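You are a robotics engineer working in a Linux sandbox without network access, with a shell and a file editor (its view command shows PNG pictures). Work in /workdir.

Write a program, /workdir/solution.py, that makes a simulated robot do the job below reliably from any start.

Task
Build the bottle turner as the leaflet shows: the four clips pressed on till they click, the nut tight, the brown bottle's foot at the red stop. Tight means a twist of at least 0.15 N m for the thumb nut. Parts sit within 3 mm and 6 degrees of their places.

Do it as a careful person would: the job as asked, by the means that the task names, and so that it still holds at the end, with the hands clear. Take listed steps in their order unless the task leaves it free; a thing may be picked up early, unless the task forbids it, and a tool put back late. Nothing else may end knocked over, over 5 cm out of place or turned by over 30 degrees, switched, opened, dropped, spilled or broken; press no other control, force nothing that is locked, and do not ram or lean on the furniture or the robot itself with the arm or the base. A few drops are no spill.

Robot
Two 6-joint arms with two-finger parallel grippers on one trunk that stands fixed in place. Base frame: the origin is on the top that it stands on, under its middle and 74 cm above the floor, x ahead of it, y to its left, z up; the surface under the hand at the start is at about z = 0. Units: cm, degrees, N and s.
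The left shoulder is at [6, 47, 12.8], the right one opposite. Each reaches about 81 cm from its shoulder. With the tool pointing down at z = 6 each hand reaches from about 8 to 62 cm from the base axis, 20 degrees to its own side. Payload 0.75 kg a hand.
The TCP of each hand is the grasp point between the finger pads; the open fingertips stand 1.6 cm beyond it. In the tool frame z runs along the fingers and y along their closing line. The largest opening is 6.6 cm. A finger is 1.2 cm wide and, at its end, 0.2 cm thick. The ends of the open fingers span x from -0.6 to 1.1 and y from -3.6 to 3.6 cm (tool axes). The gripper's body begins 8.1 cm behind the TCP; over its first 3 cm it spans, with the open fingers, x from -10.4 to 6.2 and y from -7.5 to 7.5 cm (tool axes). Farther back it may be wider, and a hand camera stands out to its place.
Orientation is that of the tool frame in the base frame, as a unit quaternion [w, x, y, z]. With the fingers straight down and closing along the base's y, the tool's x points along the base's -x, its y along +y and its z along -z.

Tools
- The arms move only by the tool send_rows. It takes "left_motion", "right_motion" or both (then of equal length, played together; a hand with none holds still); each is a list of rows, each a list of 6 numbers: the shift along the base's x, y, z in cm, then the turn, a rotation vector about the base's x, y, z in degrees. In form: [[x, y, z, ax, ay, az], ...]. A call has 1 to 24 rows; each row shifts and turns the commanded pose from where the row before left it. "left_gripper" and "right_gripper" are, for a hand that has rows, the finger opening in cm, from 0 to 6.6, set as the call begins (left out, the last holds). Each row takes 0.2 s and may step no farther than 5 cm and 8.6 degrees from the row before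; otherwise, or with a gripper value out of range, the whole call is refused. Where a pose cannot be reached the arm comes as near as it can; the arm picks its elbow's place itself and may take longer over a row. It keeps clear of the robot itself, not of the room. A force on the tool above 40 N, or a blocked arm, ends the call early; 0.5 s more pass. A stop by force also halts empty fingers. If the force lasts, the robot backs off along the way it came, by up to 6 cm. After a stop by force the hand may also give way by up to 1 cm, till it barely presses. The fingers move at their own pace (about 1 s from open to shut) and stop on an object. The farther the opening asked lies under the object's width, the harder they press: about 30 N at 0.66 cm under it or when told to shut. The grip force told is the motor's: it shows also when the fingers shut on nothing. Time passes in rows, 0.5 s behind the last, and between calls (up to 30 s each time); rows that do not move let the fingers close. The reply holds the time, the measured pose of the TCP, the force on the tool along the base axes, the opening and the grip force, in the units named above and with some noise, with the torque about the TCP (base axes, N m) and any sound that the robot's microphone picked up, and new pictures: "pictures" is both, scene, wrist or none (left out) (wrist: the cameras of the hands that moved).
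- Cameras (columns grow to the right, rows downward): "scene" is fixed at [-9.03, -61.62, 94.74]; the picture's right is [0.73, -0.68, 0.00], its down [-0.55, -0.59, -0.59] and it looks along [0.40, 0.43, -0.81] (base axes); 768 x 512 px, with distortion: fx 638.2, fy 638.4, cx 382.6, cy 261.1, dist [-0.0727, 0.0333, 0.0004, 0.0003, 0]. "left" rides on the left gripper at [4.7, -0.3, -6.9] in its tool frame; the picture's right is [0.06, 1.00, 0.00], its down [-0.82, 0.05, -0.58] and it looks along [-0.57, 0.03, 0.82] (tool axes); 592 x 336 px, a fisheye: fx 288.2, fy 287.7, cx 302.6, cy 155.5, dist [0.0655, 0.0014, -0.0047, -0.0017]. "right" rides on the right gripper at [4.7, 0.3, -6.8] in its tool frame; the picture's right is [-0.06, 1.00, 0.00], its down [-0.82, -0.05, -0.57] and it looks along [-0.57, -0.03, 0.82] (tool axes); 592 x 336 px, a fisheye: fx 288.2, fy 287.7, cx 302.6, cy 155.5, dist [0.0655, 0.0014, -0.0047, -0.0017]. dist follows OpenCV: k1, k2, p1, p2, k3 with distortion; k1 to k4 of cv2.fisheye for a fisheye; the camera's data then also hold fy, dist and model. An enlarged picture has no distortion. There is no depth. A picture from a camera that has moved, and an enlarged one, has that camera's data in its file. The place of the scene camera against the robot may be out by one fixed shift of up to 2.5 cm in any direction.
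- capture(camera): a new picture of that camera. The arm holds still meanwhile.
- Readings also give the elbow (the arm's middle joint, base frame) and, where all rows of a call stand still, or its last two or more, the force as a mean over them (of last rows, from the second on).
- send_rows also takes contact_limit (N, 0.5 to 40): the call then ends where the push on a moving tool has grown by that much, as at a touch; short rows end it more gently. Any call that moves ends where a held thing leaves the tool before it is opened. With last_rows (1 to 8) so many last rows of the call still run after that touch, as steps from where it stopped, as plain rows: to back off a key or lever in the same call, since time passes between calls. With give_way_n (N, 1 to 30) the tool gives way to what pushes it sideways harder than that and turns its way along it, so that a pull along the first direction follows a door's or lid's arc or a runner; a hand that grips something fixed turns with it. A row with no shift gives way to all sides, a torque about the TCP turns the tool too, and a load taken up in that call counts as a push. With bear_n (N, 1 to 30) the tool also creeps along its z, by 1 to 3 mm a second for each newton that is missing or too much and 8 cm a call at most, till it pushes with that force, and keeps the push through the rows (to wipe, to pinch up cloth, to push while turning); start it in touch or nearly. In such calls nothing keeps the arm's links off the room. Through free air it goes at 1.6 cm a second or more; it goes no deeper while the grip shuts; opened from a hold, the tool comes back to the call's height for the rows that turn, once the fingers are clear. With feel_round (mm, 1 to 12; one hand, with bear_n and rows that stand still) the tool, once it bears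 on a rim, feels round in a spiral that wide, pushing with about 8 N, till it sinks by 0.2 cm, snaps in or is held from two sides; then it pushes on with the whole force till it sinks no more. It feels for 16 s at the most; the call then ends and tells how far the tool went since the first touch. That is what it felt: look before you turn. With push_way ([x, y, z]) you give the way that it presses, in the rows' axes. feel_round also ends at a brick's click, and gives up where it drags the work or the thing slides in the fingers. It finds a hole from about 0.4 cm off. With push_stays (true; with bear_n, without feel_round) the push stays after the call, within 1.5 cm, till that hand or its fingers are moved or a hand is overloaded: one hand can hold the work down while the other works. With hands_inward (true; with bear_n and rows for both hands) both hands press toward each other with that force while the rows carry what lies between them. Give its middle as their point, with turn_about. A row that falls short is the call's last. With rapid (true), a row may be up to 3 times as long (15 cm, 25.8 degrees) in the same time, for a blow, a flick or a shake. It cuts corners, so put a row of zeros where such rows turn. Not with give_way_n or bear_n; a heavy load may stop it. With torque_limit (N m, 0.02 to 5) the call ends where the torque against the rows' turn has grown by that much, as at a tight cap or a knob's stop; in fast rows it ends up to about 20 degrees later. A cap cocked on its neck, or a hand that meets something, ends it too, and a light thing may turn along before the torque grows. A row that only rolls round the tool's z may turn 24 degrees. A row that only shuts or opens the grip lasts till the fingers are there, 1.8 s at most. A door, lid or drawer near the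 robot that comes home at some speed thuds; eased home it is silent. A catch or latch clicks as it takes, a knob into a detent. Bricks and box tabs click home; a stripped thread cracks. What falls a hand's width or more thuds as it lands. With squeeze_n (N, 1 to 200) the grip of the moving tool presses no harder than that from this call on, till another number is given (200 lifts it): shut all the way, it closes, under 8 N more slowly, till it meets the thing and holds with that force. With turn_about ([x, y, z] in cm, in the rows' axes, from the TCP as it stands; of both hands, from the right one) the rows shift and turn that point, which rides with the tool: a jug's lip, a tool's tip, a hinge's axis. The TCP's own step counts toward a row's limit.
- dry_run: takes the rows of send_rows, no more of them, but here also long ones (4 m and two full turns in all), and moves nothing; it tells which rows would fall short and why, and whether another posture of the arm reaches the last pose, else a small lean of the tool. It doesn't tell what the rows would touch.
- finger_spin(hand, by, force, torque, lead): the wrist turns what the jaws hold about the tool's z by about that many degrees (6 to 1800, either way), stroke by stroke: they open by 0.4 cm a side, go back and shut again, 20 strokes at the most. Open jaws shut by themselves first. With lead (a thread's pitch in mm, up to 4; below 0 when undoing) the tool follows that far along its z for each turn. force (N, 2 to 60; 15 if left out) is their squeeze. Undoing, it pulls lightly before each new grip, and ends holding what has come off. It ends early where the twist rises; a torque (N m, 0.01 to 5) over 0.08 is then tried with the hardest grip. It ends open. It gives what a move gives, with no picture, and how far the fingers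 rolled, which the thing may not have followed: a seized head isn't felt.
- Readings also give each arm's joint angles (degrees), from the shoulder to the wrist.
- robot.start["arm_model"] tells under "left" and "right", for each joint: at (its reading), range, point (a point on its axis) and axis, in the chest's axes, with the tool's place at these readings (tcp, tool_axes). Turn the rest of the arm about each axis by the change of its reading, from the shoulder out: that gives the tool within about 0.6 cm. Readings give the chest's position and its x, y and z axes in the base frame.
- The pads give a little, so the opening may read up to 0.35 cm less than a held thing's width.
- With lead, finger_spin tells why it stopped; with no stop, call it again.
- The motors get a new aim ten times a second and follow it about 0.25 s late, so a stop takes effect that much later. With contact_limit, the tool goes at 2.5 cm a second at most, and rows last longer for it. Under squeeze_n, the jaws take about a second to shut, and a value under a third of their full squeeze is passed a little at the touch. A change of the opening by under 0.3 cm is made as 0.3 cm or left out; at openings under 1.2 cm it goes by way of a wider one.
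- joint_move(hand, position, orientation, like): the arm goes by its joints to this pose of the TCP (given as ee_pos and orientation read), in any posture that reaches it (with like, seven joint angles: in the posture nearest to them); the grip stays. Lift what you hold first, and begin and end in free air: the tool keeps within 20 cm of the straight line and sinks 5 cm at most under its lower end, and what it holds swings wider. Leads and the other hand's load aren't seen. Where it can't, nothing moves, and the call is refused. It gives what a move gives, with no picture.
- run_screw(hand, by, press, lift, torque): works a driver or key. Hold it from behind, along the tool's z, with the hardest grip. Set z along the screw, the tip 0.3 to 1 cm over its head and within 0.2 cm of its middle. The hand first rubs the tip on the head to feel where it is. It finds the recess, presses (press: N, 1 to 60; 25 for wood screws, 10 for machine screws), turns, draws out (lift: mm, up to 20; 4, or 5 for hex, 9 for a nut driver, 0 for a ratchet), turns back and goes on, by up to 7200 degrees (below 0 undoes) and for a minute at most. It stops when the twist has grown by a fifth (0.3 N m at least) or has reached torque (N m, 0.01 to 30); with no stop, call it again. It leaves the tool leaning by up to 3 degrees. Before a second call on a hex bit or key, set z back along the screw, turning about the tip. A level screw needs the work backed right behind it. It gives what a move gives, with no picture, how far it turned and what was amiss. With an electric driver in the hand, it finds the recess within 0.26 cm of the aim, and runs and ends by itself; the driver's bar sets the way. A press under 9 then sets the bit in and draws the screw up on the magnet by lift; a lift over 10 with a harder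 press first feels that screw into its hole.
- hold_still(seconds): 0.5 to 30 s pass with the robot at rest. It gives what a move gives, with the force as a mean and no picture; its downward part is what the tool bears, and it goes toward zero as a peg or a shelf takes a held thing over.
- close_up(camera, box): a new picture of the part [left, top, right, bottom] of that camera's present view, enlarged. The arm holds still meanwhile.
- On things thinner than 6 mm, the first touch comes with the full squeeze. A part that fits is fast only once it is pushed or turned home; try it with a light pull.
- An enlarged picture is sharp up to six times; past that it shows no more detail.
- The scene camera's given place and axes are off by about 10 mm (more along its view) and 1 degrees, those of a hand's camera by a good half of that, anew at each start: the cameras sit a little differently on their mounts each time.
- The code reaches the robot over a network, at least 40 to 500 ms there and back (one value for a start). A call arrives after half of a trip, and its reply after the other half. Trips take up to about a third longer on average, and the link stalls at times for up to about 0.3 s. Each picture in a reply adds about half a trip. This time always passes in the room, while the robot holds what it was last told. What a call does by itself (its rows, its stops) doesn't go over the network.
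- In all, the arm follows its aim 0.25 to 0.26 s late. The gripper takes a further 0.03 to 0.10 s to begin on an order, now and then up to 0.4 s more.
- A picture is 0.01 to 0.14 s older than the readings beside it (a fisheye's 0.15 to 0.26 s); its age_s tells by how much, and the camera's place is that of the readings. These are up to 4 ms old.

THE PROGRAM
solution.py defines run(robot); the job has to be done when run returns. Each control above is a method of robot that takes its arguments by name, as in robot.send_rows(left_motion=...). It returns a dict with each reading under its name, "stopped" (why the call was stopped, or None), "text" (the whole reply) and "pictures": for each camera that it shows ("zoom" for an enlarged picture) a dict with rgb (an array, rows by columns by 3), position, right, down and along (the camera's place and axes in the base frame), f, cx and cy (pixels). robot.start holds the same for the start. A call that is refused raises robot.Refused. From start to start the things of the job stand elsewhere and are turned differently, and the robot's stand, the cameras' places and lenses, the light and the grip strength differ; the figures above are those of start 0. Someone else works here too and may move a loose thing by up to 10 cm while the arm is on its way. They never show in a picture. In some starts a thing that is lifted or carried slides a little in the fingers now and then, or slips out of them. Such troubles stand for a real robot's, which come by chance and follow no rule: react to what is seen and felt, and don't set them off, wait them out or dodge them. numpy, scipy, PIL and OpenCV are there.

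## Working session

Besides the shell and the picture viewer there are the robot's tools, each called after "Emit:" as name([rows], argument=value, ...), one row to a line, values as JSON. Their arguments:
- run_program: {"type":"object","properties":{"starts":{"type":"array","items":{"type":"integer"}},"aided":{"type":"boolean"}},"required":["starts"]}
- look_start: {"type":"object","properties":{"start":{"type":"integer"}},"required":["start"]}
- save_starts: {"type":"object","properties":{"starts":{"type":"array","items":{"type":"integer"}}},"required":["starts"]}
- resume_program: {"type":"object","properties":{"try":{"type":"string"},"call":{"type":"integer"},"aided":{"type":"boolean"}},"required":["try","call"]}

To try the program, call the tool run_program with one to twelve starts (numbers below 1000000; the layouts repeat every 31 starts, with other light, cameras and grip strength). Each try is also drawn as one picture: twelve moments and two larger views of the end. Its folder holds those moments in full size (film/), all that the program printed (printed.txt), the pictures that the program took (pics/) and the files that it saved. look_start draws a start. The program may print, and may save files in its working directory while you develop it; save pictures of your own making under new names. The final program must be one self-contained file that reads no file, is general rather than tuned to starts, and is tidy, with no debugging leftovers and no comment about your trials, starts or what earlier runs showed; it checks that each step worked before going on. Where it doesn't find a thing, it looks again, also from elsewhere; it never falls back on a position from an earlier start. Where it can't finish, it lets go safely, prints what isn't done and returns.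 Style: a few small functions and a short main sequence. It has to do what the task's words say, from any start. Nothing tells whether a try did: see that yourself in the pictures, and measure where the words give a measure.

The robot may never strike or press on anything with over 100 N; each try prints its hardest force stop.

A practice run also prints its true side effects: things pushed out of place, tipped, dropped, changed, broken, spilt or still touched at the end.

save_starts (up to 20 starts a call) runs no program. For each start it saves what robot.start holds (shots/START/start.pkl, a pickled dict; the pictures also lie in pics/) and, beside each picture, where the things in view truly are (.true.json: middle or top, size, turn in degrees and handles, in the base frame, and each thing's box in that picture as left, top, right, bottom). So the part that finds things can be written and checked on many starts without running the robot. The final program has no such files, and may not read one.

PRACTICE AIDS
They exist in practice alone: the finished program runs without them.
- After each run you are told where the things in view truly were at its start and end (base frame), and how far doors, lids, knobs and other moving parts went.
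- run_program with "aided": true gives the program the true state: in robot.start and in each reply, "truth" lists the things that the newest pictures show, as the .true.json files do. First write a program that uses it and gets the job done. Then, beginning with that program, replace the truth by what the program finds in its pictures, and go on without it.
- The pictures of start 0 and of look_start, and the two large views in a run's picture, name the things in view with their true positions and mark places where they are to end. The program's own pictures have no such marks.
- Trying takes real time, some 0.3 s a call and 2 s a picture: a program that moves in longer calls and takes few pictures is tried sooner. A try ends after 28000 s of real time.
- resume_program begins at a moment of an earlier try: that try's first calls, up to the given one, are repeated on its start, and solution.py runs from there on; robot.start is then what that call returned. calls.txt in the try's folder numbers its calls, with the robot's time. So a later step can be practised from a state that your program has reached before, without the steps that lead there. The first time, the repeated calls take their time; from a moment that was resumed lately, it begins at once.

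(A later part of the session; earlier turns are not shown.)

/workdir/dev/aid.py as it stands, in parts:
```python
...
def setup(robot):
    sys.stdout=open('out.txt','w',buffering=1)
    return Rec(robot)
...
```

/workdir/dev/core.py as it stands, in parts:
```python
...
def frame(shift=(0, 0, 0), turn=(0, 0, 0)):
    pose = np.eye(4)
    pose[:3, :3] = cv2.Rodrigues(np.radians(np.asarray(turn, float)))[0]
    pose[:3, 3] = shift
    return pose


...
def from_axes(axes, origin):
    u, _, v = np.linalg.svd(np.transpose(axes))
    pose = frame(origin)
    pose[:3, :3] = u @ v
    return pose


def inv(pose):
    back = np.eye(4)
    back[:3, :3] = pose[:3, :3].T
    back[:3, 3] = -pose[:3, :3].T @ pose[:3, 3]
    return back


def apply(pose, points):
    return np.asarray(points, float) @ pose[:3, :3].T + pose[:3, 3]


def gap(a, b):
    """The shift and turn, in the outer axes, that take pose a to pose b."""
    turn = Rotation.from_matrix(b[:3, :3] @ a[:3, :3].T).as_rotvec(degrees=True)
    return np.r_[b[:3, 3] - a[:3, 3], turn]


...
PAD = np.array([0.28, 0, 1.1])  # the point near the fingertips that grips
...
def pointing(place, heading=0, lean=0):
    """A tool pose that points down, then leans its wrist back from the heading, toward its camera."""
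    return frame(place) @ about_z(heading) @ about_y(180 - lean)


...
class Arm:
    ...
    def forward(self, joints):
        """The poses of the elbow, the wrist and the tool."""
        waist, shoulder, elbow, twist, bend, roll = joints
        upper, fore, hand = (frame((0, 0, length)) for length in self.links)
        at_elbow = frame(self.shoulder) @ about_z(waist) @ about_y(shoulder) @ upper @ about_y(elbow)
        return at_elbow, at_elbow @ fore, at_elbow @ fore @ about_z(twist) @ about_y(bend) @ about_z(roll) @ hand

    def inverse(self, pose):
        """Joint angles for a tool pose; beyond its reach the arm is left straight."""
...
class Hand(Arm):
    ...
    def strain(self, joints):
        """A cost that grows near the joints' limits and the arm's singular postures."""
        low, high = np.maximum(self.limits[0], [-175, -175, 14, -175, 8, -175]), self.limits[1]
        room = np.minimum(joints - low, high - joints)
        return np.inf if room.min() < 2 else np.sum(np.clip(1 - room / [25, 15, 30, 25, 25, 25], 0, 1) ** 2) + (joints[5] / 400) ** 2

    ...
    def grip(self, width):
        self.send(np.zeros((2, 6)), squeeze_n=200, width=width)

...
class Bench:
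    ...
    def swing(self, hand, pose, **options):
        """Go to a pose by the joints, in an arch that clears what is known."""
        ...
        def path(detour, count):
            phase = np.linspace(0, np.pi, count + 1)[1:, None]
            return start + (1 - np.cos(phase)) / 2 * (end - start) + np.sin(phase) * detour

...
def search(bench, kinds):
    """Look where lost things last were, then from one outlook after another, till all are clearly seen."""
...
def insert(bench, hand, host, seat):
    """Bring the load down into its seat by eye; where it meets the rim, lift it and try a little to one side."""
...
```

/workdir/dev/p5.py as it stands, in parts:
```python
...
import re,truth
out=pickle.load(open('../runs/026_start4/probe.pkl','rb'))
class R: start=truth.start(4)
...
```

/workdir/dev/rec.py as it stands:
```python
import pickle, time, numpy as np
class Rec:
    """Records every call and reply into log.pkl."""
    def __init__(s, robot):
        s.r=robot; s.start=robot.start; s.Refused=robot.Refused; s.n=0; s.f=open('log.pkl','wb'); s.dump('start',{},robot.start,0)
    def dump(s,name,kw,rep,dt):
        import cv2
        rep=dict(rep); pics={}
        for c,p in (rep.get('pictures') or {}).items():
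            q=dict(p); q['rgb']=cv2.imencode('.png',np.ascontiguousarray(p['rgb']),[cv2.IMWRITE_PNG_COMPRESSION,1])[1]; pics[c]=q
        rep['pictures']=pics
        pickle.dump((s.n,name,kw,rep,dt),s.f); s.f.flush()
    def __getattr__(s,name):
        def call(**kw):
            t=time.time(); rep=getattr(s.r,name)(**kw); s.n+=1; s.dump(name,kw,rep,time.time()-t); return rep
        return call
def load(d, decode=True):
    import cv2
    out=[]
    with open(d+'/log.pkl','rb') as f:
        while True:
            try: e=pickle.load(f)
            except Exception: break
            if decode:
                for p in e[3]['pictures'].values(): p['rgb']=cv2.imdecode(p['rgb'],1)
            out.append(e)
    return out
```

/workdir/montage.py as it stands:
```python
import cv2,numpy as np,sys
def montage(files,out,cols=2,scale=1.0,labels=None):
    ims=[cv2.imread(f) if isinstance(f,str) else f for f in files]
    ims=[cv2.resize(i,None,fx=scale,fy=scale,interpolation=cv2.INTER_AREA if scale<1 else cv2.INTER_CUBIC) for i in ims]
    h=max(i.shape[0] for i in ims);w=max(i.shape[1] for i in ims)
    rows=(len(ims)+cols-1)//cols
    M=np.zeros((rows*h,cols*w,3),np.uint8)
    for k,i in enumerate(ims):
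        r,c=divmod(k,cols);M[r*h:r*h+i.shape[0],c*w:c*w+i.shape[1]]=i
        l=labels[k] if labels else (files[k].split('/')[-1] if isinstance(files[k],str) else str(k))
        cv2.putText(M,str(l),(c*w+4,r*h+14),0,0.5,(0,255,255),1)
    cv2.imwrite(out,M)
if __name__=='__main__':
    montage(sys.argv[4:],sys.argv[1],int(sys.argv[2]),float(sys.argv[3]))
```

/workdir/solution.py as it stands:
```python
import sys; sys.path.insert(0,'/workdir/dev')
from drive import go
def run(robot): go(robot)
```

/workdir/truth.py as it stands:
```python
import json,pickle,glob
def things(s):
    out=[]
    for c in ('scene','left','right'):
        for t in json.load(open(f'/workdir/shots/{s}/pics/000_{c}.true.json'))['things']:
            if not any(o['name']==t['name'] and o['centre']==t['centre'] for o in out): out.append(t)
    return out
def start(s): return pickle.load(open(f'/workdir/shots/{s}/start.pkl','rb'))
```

```bash
cd /workdir/dev && python3 - <<'E'
from aid import *
from rec import load
log=load('../runs/032_start5',decode=False)
for n,name,kw,rep,dt in log[391:398]:
    print(n,name,{k:(len(v) if 'motion' in k else v) for k,v in kw.items()}); print('   ',rep['text'][:900].replace('\n',' | '))
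E
ls ../runs/032_start5 ../runs/032_start5/film; ls ../shots/4 ../shots/4/pics
```

```text
391 send_rows {'right_motion': 7}
    clock: 759.0 | left_ee_pos: [23.44, 40.0, 26.45] | left_orientation: [-0.013, 0.184, 0.983, -0.019] | left_ft_force: [-1.3, -0.6, -0.2] | left_moment: [-0.02, 0.0, -0.01] | left_gripper_width: 3.67 | left_finger_force: 0.1 | left_joint angles: [19.3, -31.1, 0.0, 111.8, 2.4, 100.5, -1.4] | left_elbow: [-3.77, 50.49, 41.6] | right_ee_pos: [33.08, -8.1, 13.8] | right_orientation: [0.048, -0.65, 0.756, 0.065] | right_ft_force: [0.2, -1.1, -6.2] | right_moment: [0.26, -0.13, -0.05] | right_gripper_width: 1.55 | right_finger_force: 0.1 | right_joint angles: [52.6, 19.2, 0.0, 81.6, 6.5, 72.4, -30.4] | right_elbow: [15.38, -34.7, 39.19] | right joints allow a turn about the tool's z of: [200.0, -140.0] | chest position: [-0.01, 0.0, 12.81] | chest axes: [[1.0, 0.0, 0.0], [0.0, 1.0, 0.0], [0.0, 0.0, 1.0]]
392 send_rows {'right_motion': 23}
    clock: 770.0 | left_ee_pos: [23.44, 40.01, 26.44] | left_orientation: [-0.014, 0.183, 0.983, -0.019] | left_ft_force: [-1.3, 0.1, -0.2] | left_moment: [-0.02, 0.01, 0.02] | left_gripper_width: 3.67 | left_finger_force: 0.0 | left_joint angles: [19.3, -31.1, 0.0, 111.9, 2.4, 100.5, -1.4] | left_elbow: [-3.8, 50.38, 41.6] | right_ee_pos: [23.78, -39.4, 27.13] | right_orientation: [0.008, -0.164, 0.986, 0.028] | right_ft_force: [6.5, 3.4, 4.1] | right_moment: [0.09, -0.28, 0.01] | right_gripper_width: 1.55 | right_finger_force: 0.0 | right_joint angles: [20.1, -31.6, 0.0, 110.9, 3.0, 99.4, 1.7] | right_elbow: [-4.01, -50.7, 41.5] | right joints allow a turn about the tool's z of: [170.0, -170.0] | chest position: [-0.01, 0.0, 12.81] | chest axes: [[1.0, 0.0, 0.0], [0.0, 1.0, 0.0], [0.0, 0.0, 1.0]]
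393 send_rows {'left_motion': 24, 'left_gripper': 3.0}
    clock: 772.3 | left_ee_pos: [21.87, 40.48, 27.74] | left_orientation: [0.049, 0.178, 0.982, -0.035] | left_ft_force: [-0.5, -0.3, -4.0] | left_moment: [-0.02, -0.2, 0.05] | left_gripper_width: 2.97 | left_finger_force: 0.0 | left_joint angles: [18.6, -38.5, 0.0, 113.9, 3.2, 98.5, -1.4] | left_elbow: [-7.3, 51.5, 40.0] | right_ee_pos: [23.73, -39.43, 27.11] | right_orientation: [0.007, -0.164, 0.986, 0.028] | right_ft_force: [1.9, 0.6, 3.9] | right_moment: [-0.04, 0.13, 0.01] | right_gripper_width: 1.55 | right_finger_force: 0.0 | right_joint angles: [20.1, -31.7, 0.0, 111.0, 3.0, 99.4, 1.7] | right_elbow: [-4.09, -50.7, 41.49] | left joints allow a turn about the tool's z of: [170.0, -170.0] | the left upper arm leant on something, up to 45 N | chest position: [-0.02, 0.01, 12.81] | chest axes: [[1.0, 0.0001, 0.0], [-0.0001, 1.0, 0.0], [0.0, 0.0, 1.0]] | hardest press of base, trunk or arm so far: 45 N | stops so far: 1 | stopped in
394 joint_move {'hand': 'left', 'position': [21.908352188815794, 40.45720690112283, 27.999931137760186], 'orientation': [0.05439115017799822, 0.17814119111636667, 0.9818394894784724, -0.0360352009930466]}
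    clock: 779.2 | left_ee_pos: [21.88, 40.49, 27.81] | left_orientation: [0.05, 0.177, 0.982, -0.036] | left_ft_force: [0.6, -1.1, 1.1] | left_moment: [0.03, -0.01, 0.05] | left_gripper_width: 2.97 | left_finger_force: 0.0 | left_joint angles: [18.5, -38.5, 0.0, 113.7, 3.3, 98.6, -1.4] | left_elbow: [-7.3, 51.5, 40.0] | right_ee_pos: [23.71, -39.44, 27.06] | right_orientation: [0.006, -0.164, 0.986, 0.028] | right_ft_force: [1.6, 0.2, 2.8] | right_moment: [-0.03, 0.07, -0.03] | right_gripper_width: 1.55 | right_finger_force: 0.1 | right_joint angles: [20.1, -31.7, 0.0, 111.1, 3.0, 99.4, 1.7] | right_elbow: [-4.1, -50.68, 41.41] | chest position: [-0.01, 0.0, 12.81] | chest axes: [[1.0, 0.0, 0.0], [0.0, 1.0, 0.0], [0.0, 0.0, 1.0]] | hardest press of base, trunk or arm so far: 45 N | stops so far: 1
395 send_rows {'left_motion': 24, 'left_gripper': 3.0}
    clock: 780.8 | left_ee_pos: [22.36, 41.64, 27.94] | left_orientation: [0.063, 0.121, 0.991, -0.01] | left_ft_force: [5.3, 10.2, 3.3] | left_moment: [0.03, -0.05, 0.07] | left_gripper_width: 2.97 | left_finger_force: 0.0 | left_joint angles: [18.5, -39.0, 0.0, 113.8, -0.3, 97.9, 4.4] | left_elbow: [-7.51, 51.5, 39.9] | right_ee_pos: [23.69, -39.45, 27.05] | right_orientation: [0.006, -0.164, 0.986, 0.028] | right_ft_force: [2.6, 0.2, 1.3] | right_moment: [-0.05, 0.06, 0.0] | right_gripper_width: 1.55 | right_finger_force: 0.1 | right_joint angles: [20.1, -31.7, 0.0, 111.1, 3.0, 99.4, 1.7] | right_elbow: [-4.1, -50.68, 41.41] | left joints allow a turn about the tool's z of: [180.0, -170.0] | the left upper arm leant on something, up to 59 N | chest position: [-0.01, 0.0, 12.81] | chest axes: [[1.0, 0.0001, 0.0], [-0.0001, 1.0, 0.0002], [0.0, -0.0002, 1.0]] | hardest press of base, trunk or arm so far: 58 N | stops so far: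 2 | stopped
396 joint_move {'hand': 'left', 'position': [22.40562301630295, 41.62573841532244, 28.198910065192663], 'orientation': [0.06834169038575445, 0.12089159997362704, 0.9902485262042139, -0.011067554446061056]}
    clock: 786.6 | left_ee_pos: [22.31, 41.63, 27.92] | left_orientation: [0.062, 0.123, 0.99, -0.011] | left_ft_force: [-0.5, 1.7, -1.8] | left_moment: [-0.09, 0.05, -0.06] | left_gripper_width: 2.97 | left_finger_force: 0.0 | left_joint angles: [18.4, -39.0, 0.0, 113.8, -0.2, 98.1, 4.2] | left_elbow: [-7.51, 51.5, 39.9] | right_ee_pos: [23.69, -39.46, 27.04] | right_orientation: [0.006, -0.164, 0.986, 0.028] | right_ft_force: [0.1, 0.2, -0.5] | right_moment: [-0.01, 0.05, -0.02] | right_gripper_width: 1.55 | right_finger_force: 0.1 | right_joint angles: [20.1, -31.8, 0.0, 111.1, 3.0, 99.4, 1.7] | right_elbow: [-4.1, -50.68, 41.41] | the left upper arm leant on something, up to 36 N | chest position: [-0.01, 0.0, 12.81] | chest axes: [[1.0, 0.0, 0.0], [0.0, 1.0, 0.0], [0.0, 0.0, 1.0]] | hardest press of base, trunk or arm so far: 58 N | stops so far: 2
397 send_rows {'left_motion': 24, 'left_gripper': 3.0}
    clock: 788.3 | left_ee_pos: [22.78, 42.62, 27.91] | left_orientation: [0.072, 0.076, 0.994, 0.012] | left_ft_force: [7.3, 9.9, 4.5] | left_moment: [0.07, 0.07, 0.03] | left_gripper_width: 2.97 | left_finger_force: 0.0 | left_joint angles: [18.4, -39.1, 0.0, 113.9, -3.3, 97.5, 9.0] | left_elbow: [-7.61, 51.51, 39.81] | right_ee_pos: [23.68, -39.46, 27.04] | right_orientation: [0.007, -0.164, 0.986, 0.028] | right_ft_force: [1.2, 0.8, 0.7] | right_moment: [-0.02, 0.03, 0.02] | right_gripper_width: 1.55 | right_finger_force: 0.0 | right_joint angles: [20.1, -31.8, 0.0, 111.1, 3.0, 99.4, 1.7] | right_elbow: [-4.1, -50.68, 41.41] | left joints allow a turn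 about the tool's z of: [180.0, -160.0] | the left upper arm leant on something, up to 56 N | chest position: [-0.01, 0.0, 12.81] | chest axes: [[1.0, 0.0001, 0.0], [-0.0001, 1.0, 0.0003], [0.0, -0.0003, 1.0]] | hardest press of base, trunk or arm so far: 58 N | stops so far: 3 | stoppe
../runs/032_start5:
calls.txt
film
film.png
fits.pkl
log.pkl
out.txt
pics
printed.txt
solution.py
state_0.pkl
state_113.pkl
state_143.pkl
state_170.pkl
state_211.pkl
state_23.pkl
state_241.pkl
state_275.pkl
state_302.pkl
state_314.pkl
state_340.pkl
state_352.pkl
state_377.pkl
state_391.pkl
state_52.pkl
state_82.pkl

../runs/032_start5/film:
00_0s.png
01_26s.png
02_64s.png
03_113s.png
04_171s.png
05_229s.png
06_312s.png
07_386s.png
08_480s.png
09_599s.png
10_741s.png
11_831s.png
../shots/4:
pics
start.pkl

../shots/4/pics:
000_left.json
000_left.png
000_left.true.json
000_right.json
000_right.png
000_right.true.json
000_scene.json
000_scene.png
000_scene.true.json
```

View /workdir/runs/032_start5/film/11_831s.png

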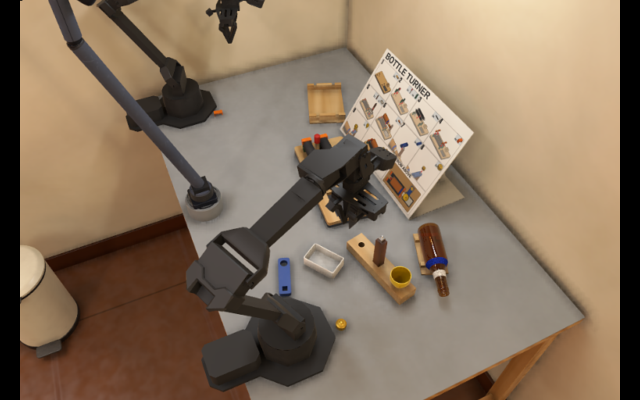

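```bash
cd /workdir && cat runs/032_start5/printed.txt | head -20; python3 - <<'E'
import pickle
s=pickle.load(open('shots/4/start.pkl','rb'))
print(s['arm_model']['left']); print(s['text'][:3000])
E
```

```text
{'at': [49.0, -2.04, 0.0, 80.24, 0.06, 102.46, 48.95], 'range': [[-175.0, 175.0], [-104.0, 70.0], [0.0, 0.0], [2.0, 178.0], [-175.0, 175.0], [-105.0, 126.0], [-175.0, 175.0]], 'point': [[6.0, 47.0, -4.8], [6.0, 47.0, 0.0], [6.0, 47.0, 0.0], [9.2, 43.32, 30.2], [22.05, 28.54, 34.29], [28.47, 21.15, 36.33], [28.38, 21.24, 25.86]], 'axis': [[0.0, 0.0, -1.0], [0.7547, 0.656, 0.0], [0.0, 0.0, 0.0], [0.7547, 0.656, 0.0], [-0.6422, 0.7388, -0.2045], [0.7549, 0.6559, -0.0011], [0.0084, -0.008, 0.9999]], 'slides': [False, False, False, False, False, False, False], 'tcp': [28.31, 21.31, 16.36], 'tool_axes': [[-1.0, 0.0004, 0.0076], [0.0004, 1.0, 0.008], [-0.0076, 0.008, -0.9999]]}
clock: 0.0
left_ee_pos: [28.29, 21.33, 29.15]
left_orientation: [-0.004, 0.0, 1.0, 0.004]
left_ft_force: [0.3, 0.1, 0.3]
left_moment: [-0.04, -0.01, -0.04]
left_gripper_width: 6.6
left_finger_force: 0.0
left_joint angles: [49.0, -2.0, 0.0, 80.2, 0.1, 102.5, 48.9]
left_elbow: [9.19, 43.28, 42.99]
right_ee_pos: [28.12, -7.12, 26.2]
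right_orientation: [-0.003, -0.001, 1.0, -0.005]
right_ft_force: [0.7, -0.2, 0.6]
right_moment: [-0.01, -0.05, 0.01]
right_gripper_width: 6.6
right_finger_force: 0.0
right_joint angles: [61.0, 22.3, 0.0, 52.5, 0.1, 105.9, 60.8]
right_elbow: [14.21, -32.21, 38.28]
chest position: [0.01, -0.0, 12.8]
chest axes: [[1.0, 0.0004, 0.0], [-0.0004, 1.0, 0.0], [0.0, 0.0, 1.0]]
```

```bash
cd /workdir && python3 - <<'E'
import cv2,pickle,numpy as np,sys
sys.path.insert(0,'dev')
from rec import load
log=load('runs/032_start5')
print(log[393][3]['text'][-500:])
a=log[0][3]['pictures']['scene']['rgb'][:,:,::-1]; b=log[-1][3]['pictures']['scene']['rgb'][:,:,::-1]
f=cv2.imread('runs/032_start5/film/11_831s.png'); print(f.shape)
cv2.imwrite('tmp/m.png',np.hstack([cv2.resize(a[:300,:400],None,fx=1.7,fy=1.7),cv2.resize(b[:300,:400],None,fx=1.7,fy=1.7)]))
E
python3 - <<'E'
import sys; sys.path.insert(0,'/workdir/dev')
from rec import load
import glob
for d in sorted(glob.glob('/workdir/runs/03[0-2]_*'))+sorted(glob.glob('/workdir/runs/026*')):
    log=load(d,decode=False); m={'left':(0,),'right':(0,)}
    for n,name,kw,rep,dt in log:
        for s in m:
            j=rep.get(s+'_joint angles')
            if j and j[1]<m[s][0]: m[s]=(j[1],j[0],n)
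    print(d[-12:],m,sum('leant' in e[3]['text'] for e in log))
E
```

```text
t angles: [20.1, -31.7, 0.0, 111.0, 3.0, 99.4, 1.7]
right_elbow: [-4.09, -50.7, 41.49]
left joints allow a turn about the tool's z of: [170.0, -170.0]
the left upper arm leant on something, up to 45 N
chest position: [-0.02, 0.01, 12.81]
chest axes: [[1.0, 0.0001, 0.0], [-0.0001, 1.0, 0.0], [0.0, 0.0, 1.0]]
hardest press of base, trunk or arm so far: 45 N
stops so far: 1
stopped in row 7 (left hand): the arm was blocked (upper arm on something outside); the commanded pose is now the measured one
(400, 640, 3)
s/030_start3 {'left': (-32.2, 20.1, 489), 'right': (-31.0, 19.6, 623)} 0
/031_start12 {'left': (-30.9, 21.7, 441), 'right': (-32.1, 55.1, 129)} 0
s/032_start2 {'left': (-48.0, 43.3, 369), 'right': (-31.3, 21.8, 412)} 0
/032_start22 {'left': (-35.0, 24.4, 139), 'right': (-33.5, 20.6, 613)} 0
/032_start25 {'left': (-38.6, 41.4, 128), 'right': (-31.0, 20.4, 428)} 0
s/032_start4 {'left': (-33.5, 10.3, 397), 'right': (-45.5, 46.5, 150)} 0
s/032_start5 {'left': (-43.8, 15.5, 407), 'right': (-31.9, 20.1, 407)} 15
s/032_start9 {'left': (-32.0, 48.2, 364), 'right': (-31.2, 20.9, 276)} 0
s/026_start4 {'left': (-27.5, 14.3, 114), 'right': (0,)} 0
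```

View /workdir/tmp/m.png

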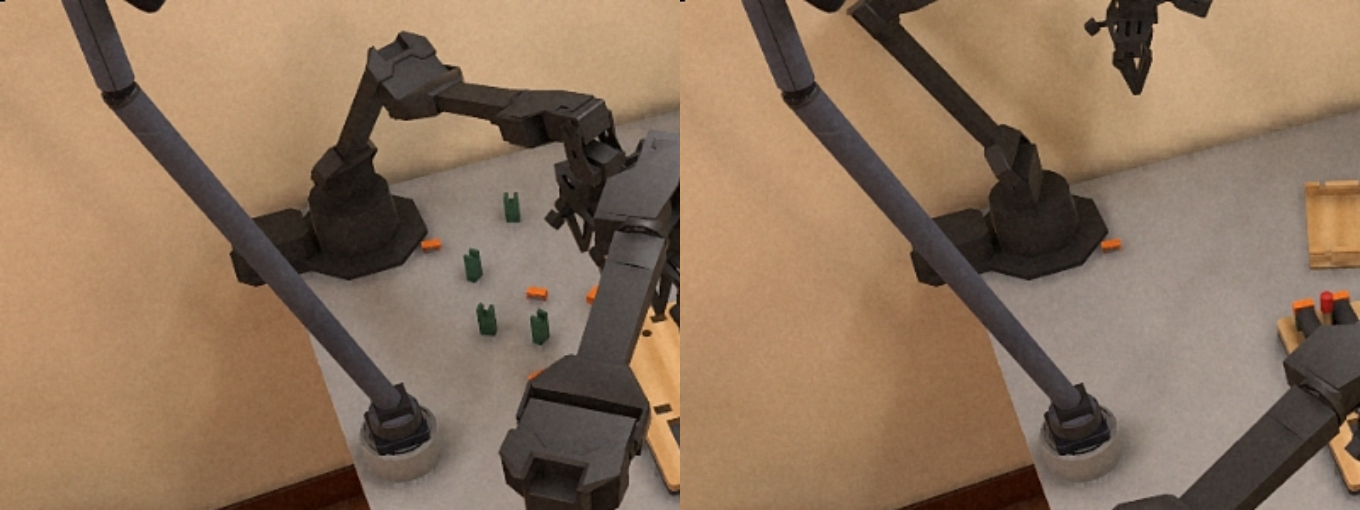

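```bash
cd /workdir && python3 - <<'E'
import sys; sys.path.insert(0,'/workdir/dev')
from rec import load
log=load('runs/032_start5',decode=False)
for n,name,kw,rep,dt in log[392:]:
    print(n,name,rep.get('left_joint angles'),rep.get('left_elbow'),rep.get('left_ee_pos'),[l for l in rep['text'].split('\n') if 'leant' in l])
log=load('runs/032_start2',decode=False)
for n,name,kw,rep,dt in log[360:378]:
    print(n,name,rep.get('left_joint angles'),rep.get('left_elbow'),rep.get('left_ee_pos'),[l for l in rep['text'].split('\n') if 'leant' in l])
E
cat runs/032_start5/calls.txt | tail -3
```

```text
392 send_rows [19.3, -31.1, 0.0, 111.9, 2.4, 100.5, -1.4] [-3.8, 50.38, 41.6] [23.44, 40.01, 26.44] []
393 send_rows [18.6, -38.5, 0.0, 113.9, 3.2, 98.5, -1.4] [-7.3, 51.5, 40.0] [21.87, 40.48, 27.74] ['the left upper arm leant on something, up to 45 N']
394 joint_move [18.5, -38.5, 0.0, 113.7, 3.3, 98.6, -1.4] [-7.3, 51.5, 40.0] [21.88, 40.49, 27.81] []
395 send_rows [18.5, -39.0, 0.0, 113.8, -0.3, 97.9, 4.4] [-7.51, 51.5, 39.9] [22.36, 41.64, 27.94] ['the left upper arm leant on something, up to 59 N']
396 joint_move [18.4, -39.0, 0.0, 113.8, -0.2, 98.1, 4.2] [-7.51, 51.5, 39.9] [22.31, 41.63, 27.92] ['the left upper arm leant on something, up to 36 N']
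397 send_rows [18.4, -39.1, 0.0, 113.9, -3.3, 97.5, 9.0] [-7.61, 51.51, 39.81] [22.78, 42.62, 27.91] ['the left upper arm leant on something, up to 56 N']
398 joint_move [18.4, -39.1, 0.0, 113.9, -3.5, 97.5, 9.0] [-7.61, 51.51, 39.81] [22.82, 42.66, 27.94] ['the left upper arm leant on something, up to 36 N']
399 send_rows [18.1, -39.5, 0.1, 114.1, -5.3, 97.1, 11.8] [-7.68, 51.52, 39.8] [23.01, 43.35, 28.05] ['the left upper arm leant on something, up to 55 N']
400 joint_move [18.0, -39.4, 0.0, 114.0, -5.4, 97.1, 11.8] [-7.8, 51.48, 39.8] [23.05, 43.41, 28.04] ['the left upper arm leant on something, up to 4 N']
401 send_rows [17.3, -40.7, 0.1, 114.5, -5.9, 96.6, 12.3] [-8.44, 51.49, 39.39] [22.89, 43.85, 28.23] ['the left upper arm leant on something, up to 55 N']
402 joint_move [17.4, -40.7, 0.1, 114.4, -5.7, 96.6, 12.1] [-8.44, 51.49, 39.39] [22.9, 43.79, 28.26] ['the left upper arm leant on something, up to 17 N']
403 send_rows [16.7, -41.5, 0.1, 114.6, -6.3, 96.5, 12.7] [-8.79, 51.39, 39.2] [22.78, 44.25, 28.43] ['the left upper arm leant on something, up to 58 N']
404 joint_move [16.9, -41.5, 0.1, 114.5, -6.4, 96.4, 12.9] [-8.81, 51.5, 39.2] [22.8, 44.22, 28.45] ['the left upper arm leant on something, up to 9 N']
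405 send_rows [16.3, -42.4, 0.1, 114.6, -6.3, 96.2, 13.2] [-9.22, 51.41, 39.01] [22.61, 44.4, 28.68] ['the left upper arm leant on something, up to 46 N']
406 joint_move [16.3, -42.4, 0.1, 114.6, -6.4, 96.2, 13.1] [-9.22, 51.51, 39.01] [22.63, 44.41, 28.66] ['the left upper arm leant on something, up to 14 N']
407 send_rows [15.5, -43.8, 0.1, 114.9, -6.8, 95.7, 13.9] [-9.91, 51.41, 38.6] [22.47, 44.89, 29.0] ['the left upper arm leant on something, up to 61 N']
408 joint_move [15.2, -43.8, 0.1, 114.9, -6.3, 95.7, 13.4] [-9.92, 51.29, 38.61] [22.46, 44.8, 28.96] ['the left upper arm leant on something, up to 5 N']
409 send_rows [19.8, -30.8, 0.1, 110.6, 2.9, 100.7, -1.5] [-3.61, 50.51, 41.61] [23.64, 39.59, 26.95] []
410 send_rows [19.8, -30.7, 0.1, 110.5, 2.9, 100.8, -1.5] [-3.61, 50.51, 41.61] [23.66, 39.58, 26.99] []
411 capture None None None []
360 send_rows [21.8, -30.8, 0.0, 110.9, -2.7, 99.6, 7.6] [-3.49, 50.83, 41.6] [24.37, 40.65, 26.83] []
361 send_rows [21.8, -30.8, 0.0, 110.9, -2.7, 99.6, 7.6] [-3.49, 50.83, 41.6] [24.36, 40.65, 26.83] []
362 send_rows [21.8, -30.9, 0.0, 110.9, -2.7, 99.6, 7.6] [-3.49, 50.83, 41.6] [24.36, 40.65, 26.83] []
363 send_rows [21.8, -30.9, 0.0, 110.9, -2.7, 99.6, 7.6] [-3.49, 50.83, 41.6] [24.34, 40.65, 26.84] []
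364 send_rows [21.8, -30.9, 0.0, 110.9, -2.7, 99.6, 7.6] [-3.59, 50.8, 41.6] [24.34, 40.65, 26.84] []
365 send_rows [21.8, -30.9, 0.0, 110.9, -2.7, 99.6, 7.6] [-3.59, 50.8, 41.6] [24.34, 40.65, 26.84] []
366 send_rows [21.8, -30.9, 0.0, 111.0, -2.7, 99.6, 7.6] [-3.59, 50.8, 41.6] [24.33, 40.66, 26.85] []
367 send_rows [21.8, -31.0, 0.0, 111.0, -2.7, 99.6, 7.6] [-3.6, 50.91, 41.6] [24.3, 40.67, 26.87] []
368 send_rows [21.8, -31.1, 0.0, 111.0, -2.7, 99.6, 7.6] [-3.6, 50.91, 41.6] [24.3, 40.67, 26.88] []
369 send_rows [43.3, -48.0, 0.0, 133.3, 0.8, 79.1, 17.2] [-7.3, 59.5, 37.3] [18.18, 35.18, 20.52] []
370 send_rows [48.7, -16.6, 0.0, 140.4, 2.1, 73.2, 19.0] [4.11, 49.22, 43.3] [16.21, 34.33, 7.48] []
371 close_up None None None []
372 send_rows [49.6, -13.5, 0.0, 145.2, 2.4, 65.4, 19.4] [5.2, 47.91, 43.4] [15.37, 34.82, 4.32] []
373 close_up None None None []
374 send_rows [50.0, -12.0, 0.0, 147.8, 3.0, 61.0, 19.3] [5.71, 47.31, 43.41] [14.84, 35.1, 2.8] []
375 send_rows [50.6, -10.9, 0.0, 149.8, 3.0, 57.7, 19.3] [6.1, 46.91, 43.38] [14.37, 35.43, 1.65] []
376 send_rows [50.1, -10.4, 0.0, 149.4, 3.2, 57.6, 18.6] [6.29, 46.71, 43.4] [14.55, 35.31, 1.61] []
377 send_rows [50.1, -10.3, 0.0, 149.3, 3.2, 57.6, 18.7] [6.31, 46.6, 43.41] [14.6, 35.28, 1.61] []
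409 828.7 s send_rows
410 830.4 s send_rows
411 830.5 s capture
```

```bash
cd /workdir/dev && cat > w1.py <<'E'
from aid import *
import truth
from montage import montage
ims=[]
for s in range(31):
    p=truth.start(s)['pictures']['scene']; T=from_axes([p['right'],p['down'],p['along']],p['position'])
    xs=np.arange(-10,90,.4); ys=np.arange(95,-95,-.4)
    P=np.stack(np.meshgrid(xs,ys,[0],indexing='xy'),-1)[:,:,0]
    L=apply(inv(T),P.reshape(-1,3)); K=np.array([[p['f'],0,p['cx']],[0,p.get('fy',p['f']),p['cy']],[0,0,1]])
    px=cv2.projectPoints(L,np.zeros(3),np.zeros(3),K,np.array(p['dist']))[0].reshape(P.shape[0],P.shape[1],2).astype(np.float32)
    im=cv2.remap(np.ascontiguousarray(p['rgb'][:,:,::-1]),px,None,cv2.INTER_LINEAR)
    for y in (60,70,80,-60,-70,-80): r=int((95-y)/.4); im[r,::6]=(0,0,255)
    for x in (70,80): im[::6,int((x+10)/.4)]=(0,0,255)
    ims.append(im)
montage(ims,'../tmp/m.png',11,.62,[str(s) for s in range(31)])
E
python3 w1.py
```

```text
(no output)
```

View /workdir/tmp/m.png

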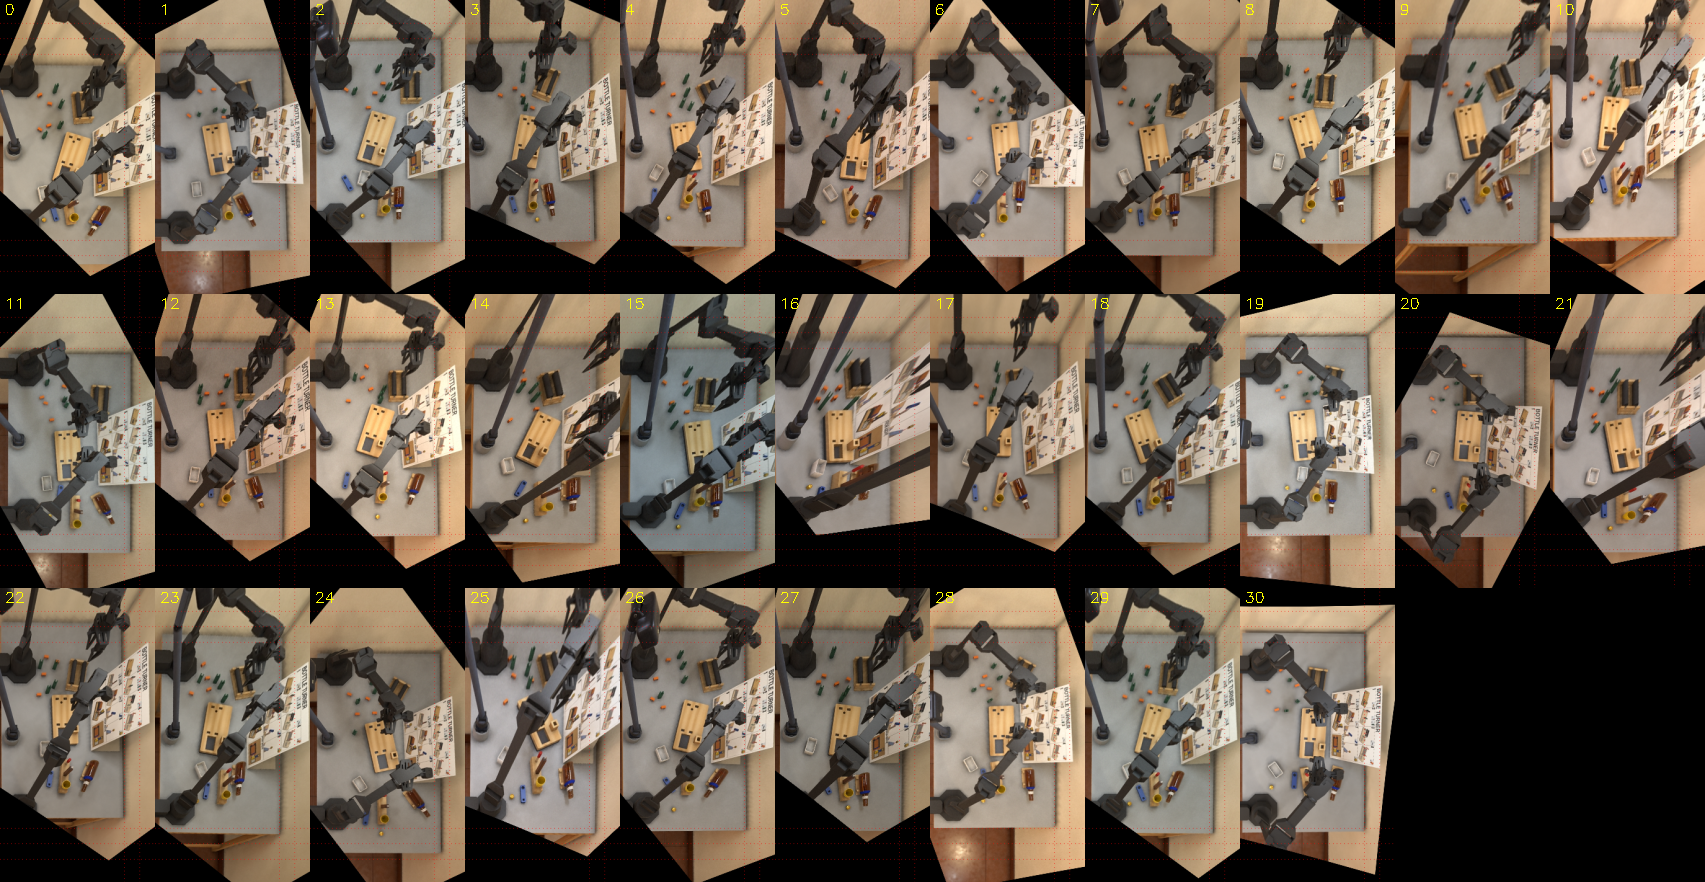

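```bash
cd /workdir/dev && cat ../runs/026_start4/solution.py | head -70; cat ../runs/026_start4/out.txt | cut -c1-200 | head -50; cat > w2.py <<'E'
from aid import *
import truth
for s in range(31):
    p=truth.start(s)['pictures']['scene']; T=from_axes([p['right'],p['down'],p['along']],p['position'])
    xs=np.arange(15,66,.5); ys=np.arange(45,85,.25)
    P=np.stack(np.meshgrid(xs,ys,[0],indexing='xy'),-1)[:,:,0]
    L=apply(inv(T),P.reshape(-1,3)); K=np.array([[p['f'],0,p['cx']],[0,p.get('fy',p['f']),p['cy']],[0,0,1]])
    px=cv2.projectPoints(L,np.zeros(3),np.zeros(3),K,np.array(p['dist']))[0].reshape(P.shape[0],P.shape[1],2).astype(np.float32)
    im=np.log(cv2.remap(np.ascontiguousarray(p['rgb']),px,None,cv2.INTER_LINEAR).astype(np.float32)+6)
    y=im[...,0]-im[...,2]; d=np.percentile((y[6:]-y[:-6]),60,axis=1); k=d.argmax()
    th=truth.things(s); near=[]
    for t in th:
        for sg in (1,-1):
            v=np.array(t['centre'][:2])-[6,47*sg]; r=np.linalg.norm(v)
            if r<15.5: near.append('%s r%.1f az%.0f a%.0f'%(t['name'].split()[-1],r,np.degrees(np.arctan2(v[1],v[0])),(t['yaw']+90-np.degrees(np.arctan2(v[1],v[0]))+90)%180-90))
    top=max(th,key=lambda t:t['centre'][1])
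    print(s,'wall %.1f (%.2f)'%(ys[k+3],d[k]),'maxy %s %.1f'%(top['name'].split()[-1],top['centre'][1]),near)
E
python3 w2.py
```

```text
import sys; sys.path.insert(0,'/workdir/dev')
from aid import *
def run(robot):
    robot=setup(robot)
    bench=Bench(robot); L,R=bench.hands; rng=np.random.default_rng(1); out=[]
    bench.swing(L,pointing((26,42,14),-10,0))
    for w in (6.6,3,0):
        L.grip(w); n=0
        while n<110:
            az=rng.uniform(-65,15); u=np.array([np.cos(np.radians(az)),np.sin(np.radians(az)),0]); p=L.shoulder*[1,1,0]+17.4*u+[0,0,rng.choice([.8,.8,3])]
            T=pointing(p,az+rng.uniform(-130,130),rng.uniform(-36,30))@frame(-PAD); q=L.inverse(T)
            if L.strain(q)==np.inf: continue
            rows=[];c=L.command
            for a in np.linspace(0,1,6)[1:]:
                nx=L.forward(L.joints+a*(q-L.joints)-np.array([0,8,0,0,0,0])*np.sin(a*np.pi))[2]; s=gap(c,nx); rows.append([float(x) for x in s]); c=nx
            rows+=[[float(x) for x in np.r_[-.4*u,0,0,0]]]*19
            try: t=robot.dry_run(left_motion=rows)['text']
            except robot.Refused as e: t='REFUSED '+str(e)
            out.append((w,az,T,u,t)); n+=1
    pickle.dump(out,open('probe.pkl','wb'))
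0 wall 53.0 (0.20) maxy block 39.8 ['clip r14.7 az-41 a67']
1 wall 62.0 (0.18) maxy block 51.1 ['clip r14.6 az-24 a-9']
2 wall 68.8 (0.19) maxy block 47.9 ['clip r12.7 az-59 a27']
3 wall 67.5 (0.15) maxy block 50.1 []
4 wall 61.2 (0.17) maxy block 47.2 ['clip r11.9 az-8 a37']
5 wall 60.2 (0.18) maxy block 40.1 ['clip r12.7 az-41 a33']
6 wall 60.5 (0.15) maxy block 33.8 []
7 wall 60.0 (0.19) maxy clip 35.8 ['clip r14.2 az-52 a24']
8 wall 69.0 (0.19) maxy clip 47.9 ['block r13.2 az-4 a-24']
9 wall 70.8 (0.14) maxy block 46.5 ['clip r12.6 az-48 a66']
10 wall 74.5 (0.15) maxy block 45.2 ['clip r15.0 az-36 a11']
11 wall 56.5 (0.19) maxy block 37.7 ['block r15.5 az-37 a63']
12 wall 64.2 (0.20) maxy clip 44.9 []
13 wall 64.0 (0.18) maxy clip 50.7 ['block r14.1 az-20 a-10']
14 wall 61.8 (0.16) maxy clip 49.4 ['block r12.9 az-13 a7']
15 wall 59.8 (0.17) maxy block 40.0 ['clip r14.3 az-54 a20']
16 wall 64.8 (0.12) maxy block 47.9 []
17 wall 62.2 (0.17) maxy block 50.1 ['clip r15.2 az-31 a1']
18 wall 62.5 (0.17) maxy block 49.6 []
19 wall 67.5 (0.21) maxy clip 44.3 []
20 wall 66.8 (0.21) maxy block 50.8 []
21 wall 56.2 (0.17) maxy block 40.1 []
22 wall 72.8 (0.18) maxy clip 53.8 ['block r12.8 az0 a-9']
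23 wall 64.5 (0.16) maxy clip 47.9 ['clip r14.7 az4 a30']
24 wall 53.0 (0.19) maxy block 37.8 []
25 wall 70.8 (0.15) maxy block 46.4 ['block r14.5 az-24 a-2', 'clip r12.0 az-3 a36']
26 wall 67.5 (0.19) maxy block 50.4 ['clip r13.8 az-49 a62']
27 wall 68.0 (0.19) maxy block 50.1 []
28 wall 68.5 (0.20) maxy clip 49.3 ['clip r15.1 az9 a-1']
29 wall 65.2 (0.18) maxy clip 45.8 ['block r15.4 az-39 a37']
30 wall 66.0 (0.21) maxy block 44.4 ['clip r13.2 az-14 a50']
```

```bash
cd /workdir/dev && python3 - <<'E'
from aid import *
import collections,re
out=pickle.load(open('../runs/026_start4/probe.pkl','rb'))
print(out[0][4]); print(out[200][4])
c=collections.Counter(re.sub(r'[-\d.]+','#',l)[:150] for o in out for l in o[4].split('\n'))
for k,v in c.most_common(12): print(v,k)
from rec import load
for d in sorted(glob.glob('/workdir/runs/0[12]*')):
    if os.path.exists(d+'/log.pkl'):
        log=load(d,decode=False); n=sum('leant' in e[3].get('text','') for e in log)
        if n: print(d,n)
E
```

```text
left hand would fall short: row 6, 7, 8, 9, 10, 11, 12, 13, 14, 15, 16, 17, 18, 19, 20, 21, 22, 23, 24 (row 6: the arm would meet the robot's body; short by 0.3 cm and 0.0 degrees; no clear posture reaches the last pose from here)
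left hand would fall short: row 7, 8, 9, 10, 11, 12, 13, 14, 15, 16, 17, 18, 19, 20, 21, 22, 23, 24 (row 7: the arm would meet the robot's body; short by 0.4 cm and 0.0 degrees; no clear posture reaches the last pose from here)
87 left hand would fall short: row #, #, #, #, #, #, #, #, #, #, #, #, #, #, #, #, #, #, #, # (row #: the arm would meet the robot's body; short by # cm 
24 left hand would fall short: row #, #, #, #, #, #, #, #, #, #, #, #, #, #, # (row #: the arm would meet the robot's body; short by # cm and # degrees; 
23 left hand would fall short: row #, #, #, #, #, #, #, #, #, #, #, #, #, #, #, #, #, # (row #: the arm would meet the robot's body; short by # cm and # 
22 left hand would fall short: row #, #, #, #, #, #, #, #, #, #, #, # (row #: the arm would meet the robot's body; short by # cm and # degrees; no clear 
20 left hand would fall short: row #, #, #, #, #, #, #, #, #, #, #, #, #, # (row #: the arm would meet the robot's body; short by # cm and # degrees; no 
19 left hand would fall short: row #, #, #, #, #, #, #, #, #, #, #, #, # (row #: the arm would meet the robot's body; short by # cm and # degrees; no cle
19 left hand would fall short: row #, #, #, #, #, #, #, #, #, #, #, #, #, #, #, # (row #: the arm would meet the robot's body; short by # cm and # degree
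17 left hand would fall short: row #, #, #, #, #, #, #, #, #, #, #, #, #, #, #, #, # (row #: the arm would meet the robot's body; short by # cm and # deg
15 left hand would fall short: row #, #, #, #, #, #, #, #, #, #, #, #, #, #, #, #, #, #, # (row #: the arm would meet the robot's body; short by # cm and
15 left hand would fall short: row #, #, #, #, #, #, #, #, #, #, # (row #: the arm would meet the robot's body; short by # cm and # degrees; no clear pos
14 left hand would fall short: row #, #, #, #, #, #, #, # (row #: the arm would meet the robot's body; short by # cm and # degrees; no clear posture reac
13 left hand would fall short: row #, #, #, #, #, #, #, #, #, # (row #: the arm would meet the robot's body; short by # cm and # degrees; no clear postur
/workdir/runs/013_start0 1
/workdir/runs/024_start11 9
```

```bash
cd /workdir
python3 - <<'E'
import sys; sys.path.insert(0,'/workdir/dev')
from rec import load
for d in ('024_start11','013_start0'):
  for n,name,kw,rep,dt in load('runs/'+d,decode=False):
    if 'leant' in rep.get('text',''): print(d,n,name,rep.get('left_joint angles'),rep.get('left_elbow'),rep.get('left_ee_pos'),[l for l in rep['text'].split('\n') if 'leant' in l])
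E
cp solution.py tmp/solution_dev.py; cat solution.py
cat > solution.py <<'E'
import sys; sys.path.insert(0,'/workdir/dev')
from aid import *
import re
def run(robot):
    robot=setup(robot)
    bench=Bench(robot); L,R=bench.hands; out=[]
    bench.swing(L,pointing((26,42,14),-10,0))
    for w in (1.4,2.4,3.9):
        L.grip(w)
        for az,phi,lean,flip in product((-5,-45),(-60,-35,-15,0,15,35,60,90),(0,15,27,39),(0,1)):
            if flip and lean<20 or az==-45 and phi in(-15,15): continue
            u=np.array([np.cos(np.radians(az)),np.sin(np.radians(az)),0])
            r0=17.; 
            for step in (.4,.04):
                p=L.shoulder*[1,1,0]+r0*u+[0,0,.85]
                T=pointing(p,az+phi+180*flip,lean if flip else -lean)@frame(-PAD); q=L.inverse(T)
                if L.strain(q)==np.inf: break
                rows=[];c=L.command
                for a in np.linspace(0,1,6)[1:]:
                    nx=L.forward(L.joints+a*(q-L.joints)-np.array([0,8,0,0,0,0])*np.sin(a*np.pi))[2]; s=gap(c,nx); rows.append([float(x) for x in s]); c=nx
                rows+=[[float(x) for x in np.r_[-step*u,0,0,0]]]*19
                try: t=robot.dry_run(left_motion=rows)['text']
                except robot.Refused as e: t='REFUSED '+str(e)
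                m=re.search(r'row (\d+)',t); k=int(m.group(1)) if m else 25
                if k<=5: r0=None; break
                r0-=step*(k-6)
            else: out.append((w,az,phi,lean,flip,r0,t[-170:]))
    pickle.dump(out,open('probe.pkl','wb'))
E
```

```text
024_start11 3 send_rows [27.8, -30.1, 0.0, 109.5, 1.8, 92.9, -4.0] [-2.8, 51.6, 41.69] [25.42, 36.08, 27.5] ['the left upper arm leant on something, up to 39 N']
024_start11 4 send_rows [27.9, -30.1, 0.0, 111.1, 1.0, 90.8, -1.3] [-2.69, 51.61, 41.71] [25.79, 36.13, 26.69] ['the left upper arm leant on something, up to 47 N']
024_start11 5 send_rows [28.0, -30.1, 0.0, 112.8, 0.5, 88.8, 0.0] [-2.69, 51.61, 41.71] [26.08, 36.13, 25.82] ['the left upper arm leant on something, up to 45 N']
024_start11 6 send_rows [28.2, -29.9, 0.0, 114.0, -0.6, 86.6, 3.6] [-2.59, 51.62, 41.81] [26.61, 36.16, 25.13] ['the left upper arm leant on something, up to 48 N']
024_start11 7 send_rows [27.7, -29.9, 0.0, 114.1, 0.7, 86.0, 5.3] [-2.69, 51.51, 41.82] [26.68, 35.85, 25.14] ['the left upper arm leant on something, up to 12 N']
024_start11 9 send_rows [29.3, -29.2, 0.0, 114.5, -0.1, 85.1, 8.2] [-2.21, 51.63, 41.91] [26.76, 35.41, 24.67] ['the left upper arm leant on something, up to 41 N']
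024_start11 10 send_rows [29.9, -28.9, 0.0, 115.5, -0.3, 83.3, 8.8] [-2.01, 51.62, 41.89] [27.0, 35.07, 24.06] ['the left upper arm leant on something, up to 45 N']
024_start11 11 send_rows [32.0, -27.8, 0.0, 117.2, -0.7, 80.4, 9.8] [-1.4, 51.61, 42.1] [27.17, 34.09, 22.75] ['the left upper arm leant on something, up to 45 N']
024_start11 12 send_rows [30.9, -27.8, 0.0, 117.3, -0.7, 80.7, 7.3] [-1.49, 51.5, 42.1] [27.32, 34.55, 22.7] ['the left upper arm leant on something, up to 16 N']
013_start0 104 send_rows [31.4, -29.0, 0.0, 96.0, 4.0, 92.0, -11.9] [-2.01, 51.91, 41.91] [26.98, 32.6, 35.01] ['the left upper arm leant on something, up to 39 N']
import sys; sys.path.insert(0,'/workdir/dev')
from drive import go
def run(robot): go(robot)
```

Emit:
run_program(starts=[4])

```text
start 4: the program ran to its end; ended at 163 s after 437 calls; force stops 0; side effects: none; picture: runs/033_start4/film.png
truly, at the start (base frame, cm): turner base middle [33.3, 2.6, 2.3], turned -80.0 degrees; bearing block middle [32.4, 47.2, 2.5], turned -61.0 degrees; bearing block middle [35.7, 29.1, 2.5], turned -111.0 degrees; bearing block middle [33.1, 38.2, 2.5], turned -70.0 degrees; bearing block middle [30.2, 30.9, 2.5], turned -106.0 degrees; roller middle [46.6, 36.5, 2.3], turned -64.0 degrees; roller middle [52.3, 39.2, 2.3], turned -64.0 degrees; small brown bottle middle [46.0, -37.2, 3.7], turned -82.0 degrees; stop peg middle [35.9, -19.5, 4.7], turned 79.0 degrees; hopper post middle [34.6, -26.1, 7.2], turned -101.0 degrees; hopper arm middle [13.0, -30.1, 0.6], turned 177.0 degrees; sand hopper middle [33.2, -33.7, 3.7], turned 79.0 degrees; catch pan middle [13.8, -14.9, 1.5], turned -119.0 degrees; bearing clip middle [17.8, 45.3, 0.7], turned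 -61.0 degrees; bearing clip middle [24.8, 38.3, 0.7], turned -77.0 degrees; bearing clip middle [11.2, 26.5, 0.7], turned -108.0 degrees
truly, at the end (base frame, cm): turner base middle [33.3, 2.6, 2.3], turned -80.0 degrees; bearing block middle [32.4, 47.2, 2.5], turned -61.0 degrees; bearing block middle [35.7, 29.1, 2.5], turned -111.0 degrees; bearing block middle [33.1, 38.2, 2.5], turned -70.0 degrees; bearing block middle [30.2, 30.9, 2.5], turned -106.0 degrees; roller middle [46.6, 36.5, 2.3], turned -64.0 degrees; roller middle [52.3, 39.2, 2.3], turned -64.0 degrees; small brown bottle middle [46.0, -37.2, 3.7], turned -82.0 degrees; stop peg middle [35.9, -19.5, 4.7], turned 79.0 degrees; hopper post middle [34.6, -26.1, 7.2], turned -101.0 degrees; hopper arm middle [13.0, -30.1, 0.6], turned 177.0 degrees; sand hopper middle [33.2, -33.7, 3.7], turned 79.0 degrees; catch pan middle [13.8, -14.9, 1.5], turned -119.0 degrees; bearing clip middle [17.8, 45.3, 0.7], turned -61.0 degrees; bearing clip middle [24.8, 38.3, 0.7], turned -77.0 degrees; bearing clip middle [11.2, 26.5, 0.7], turned -108.0 degrees
```

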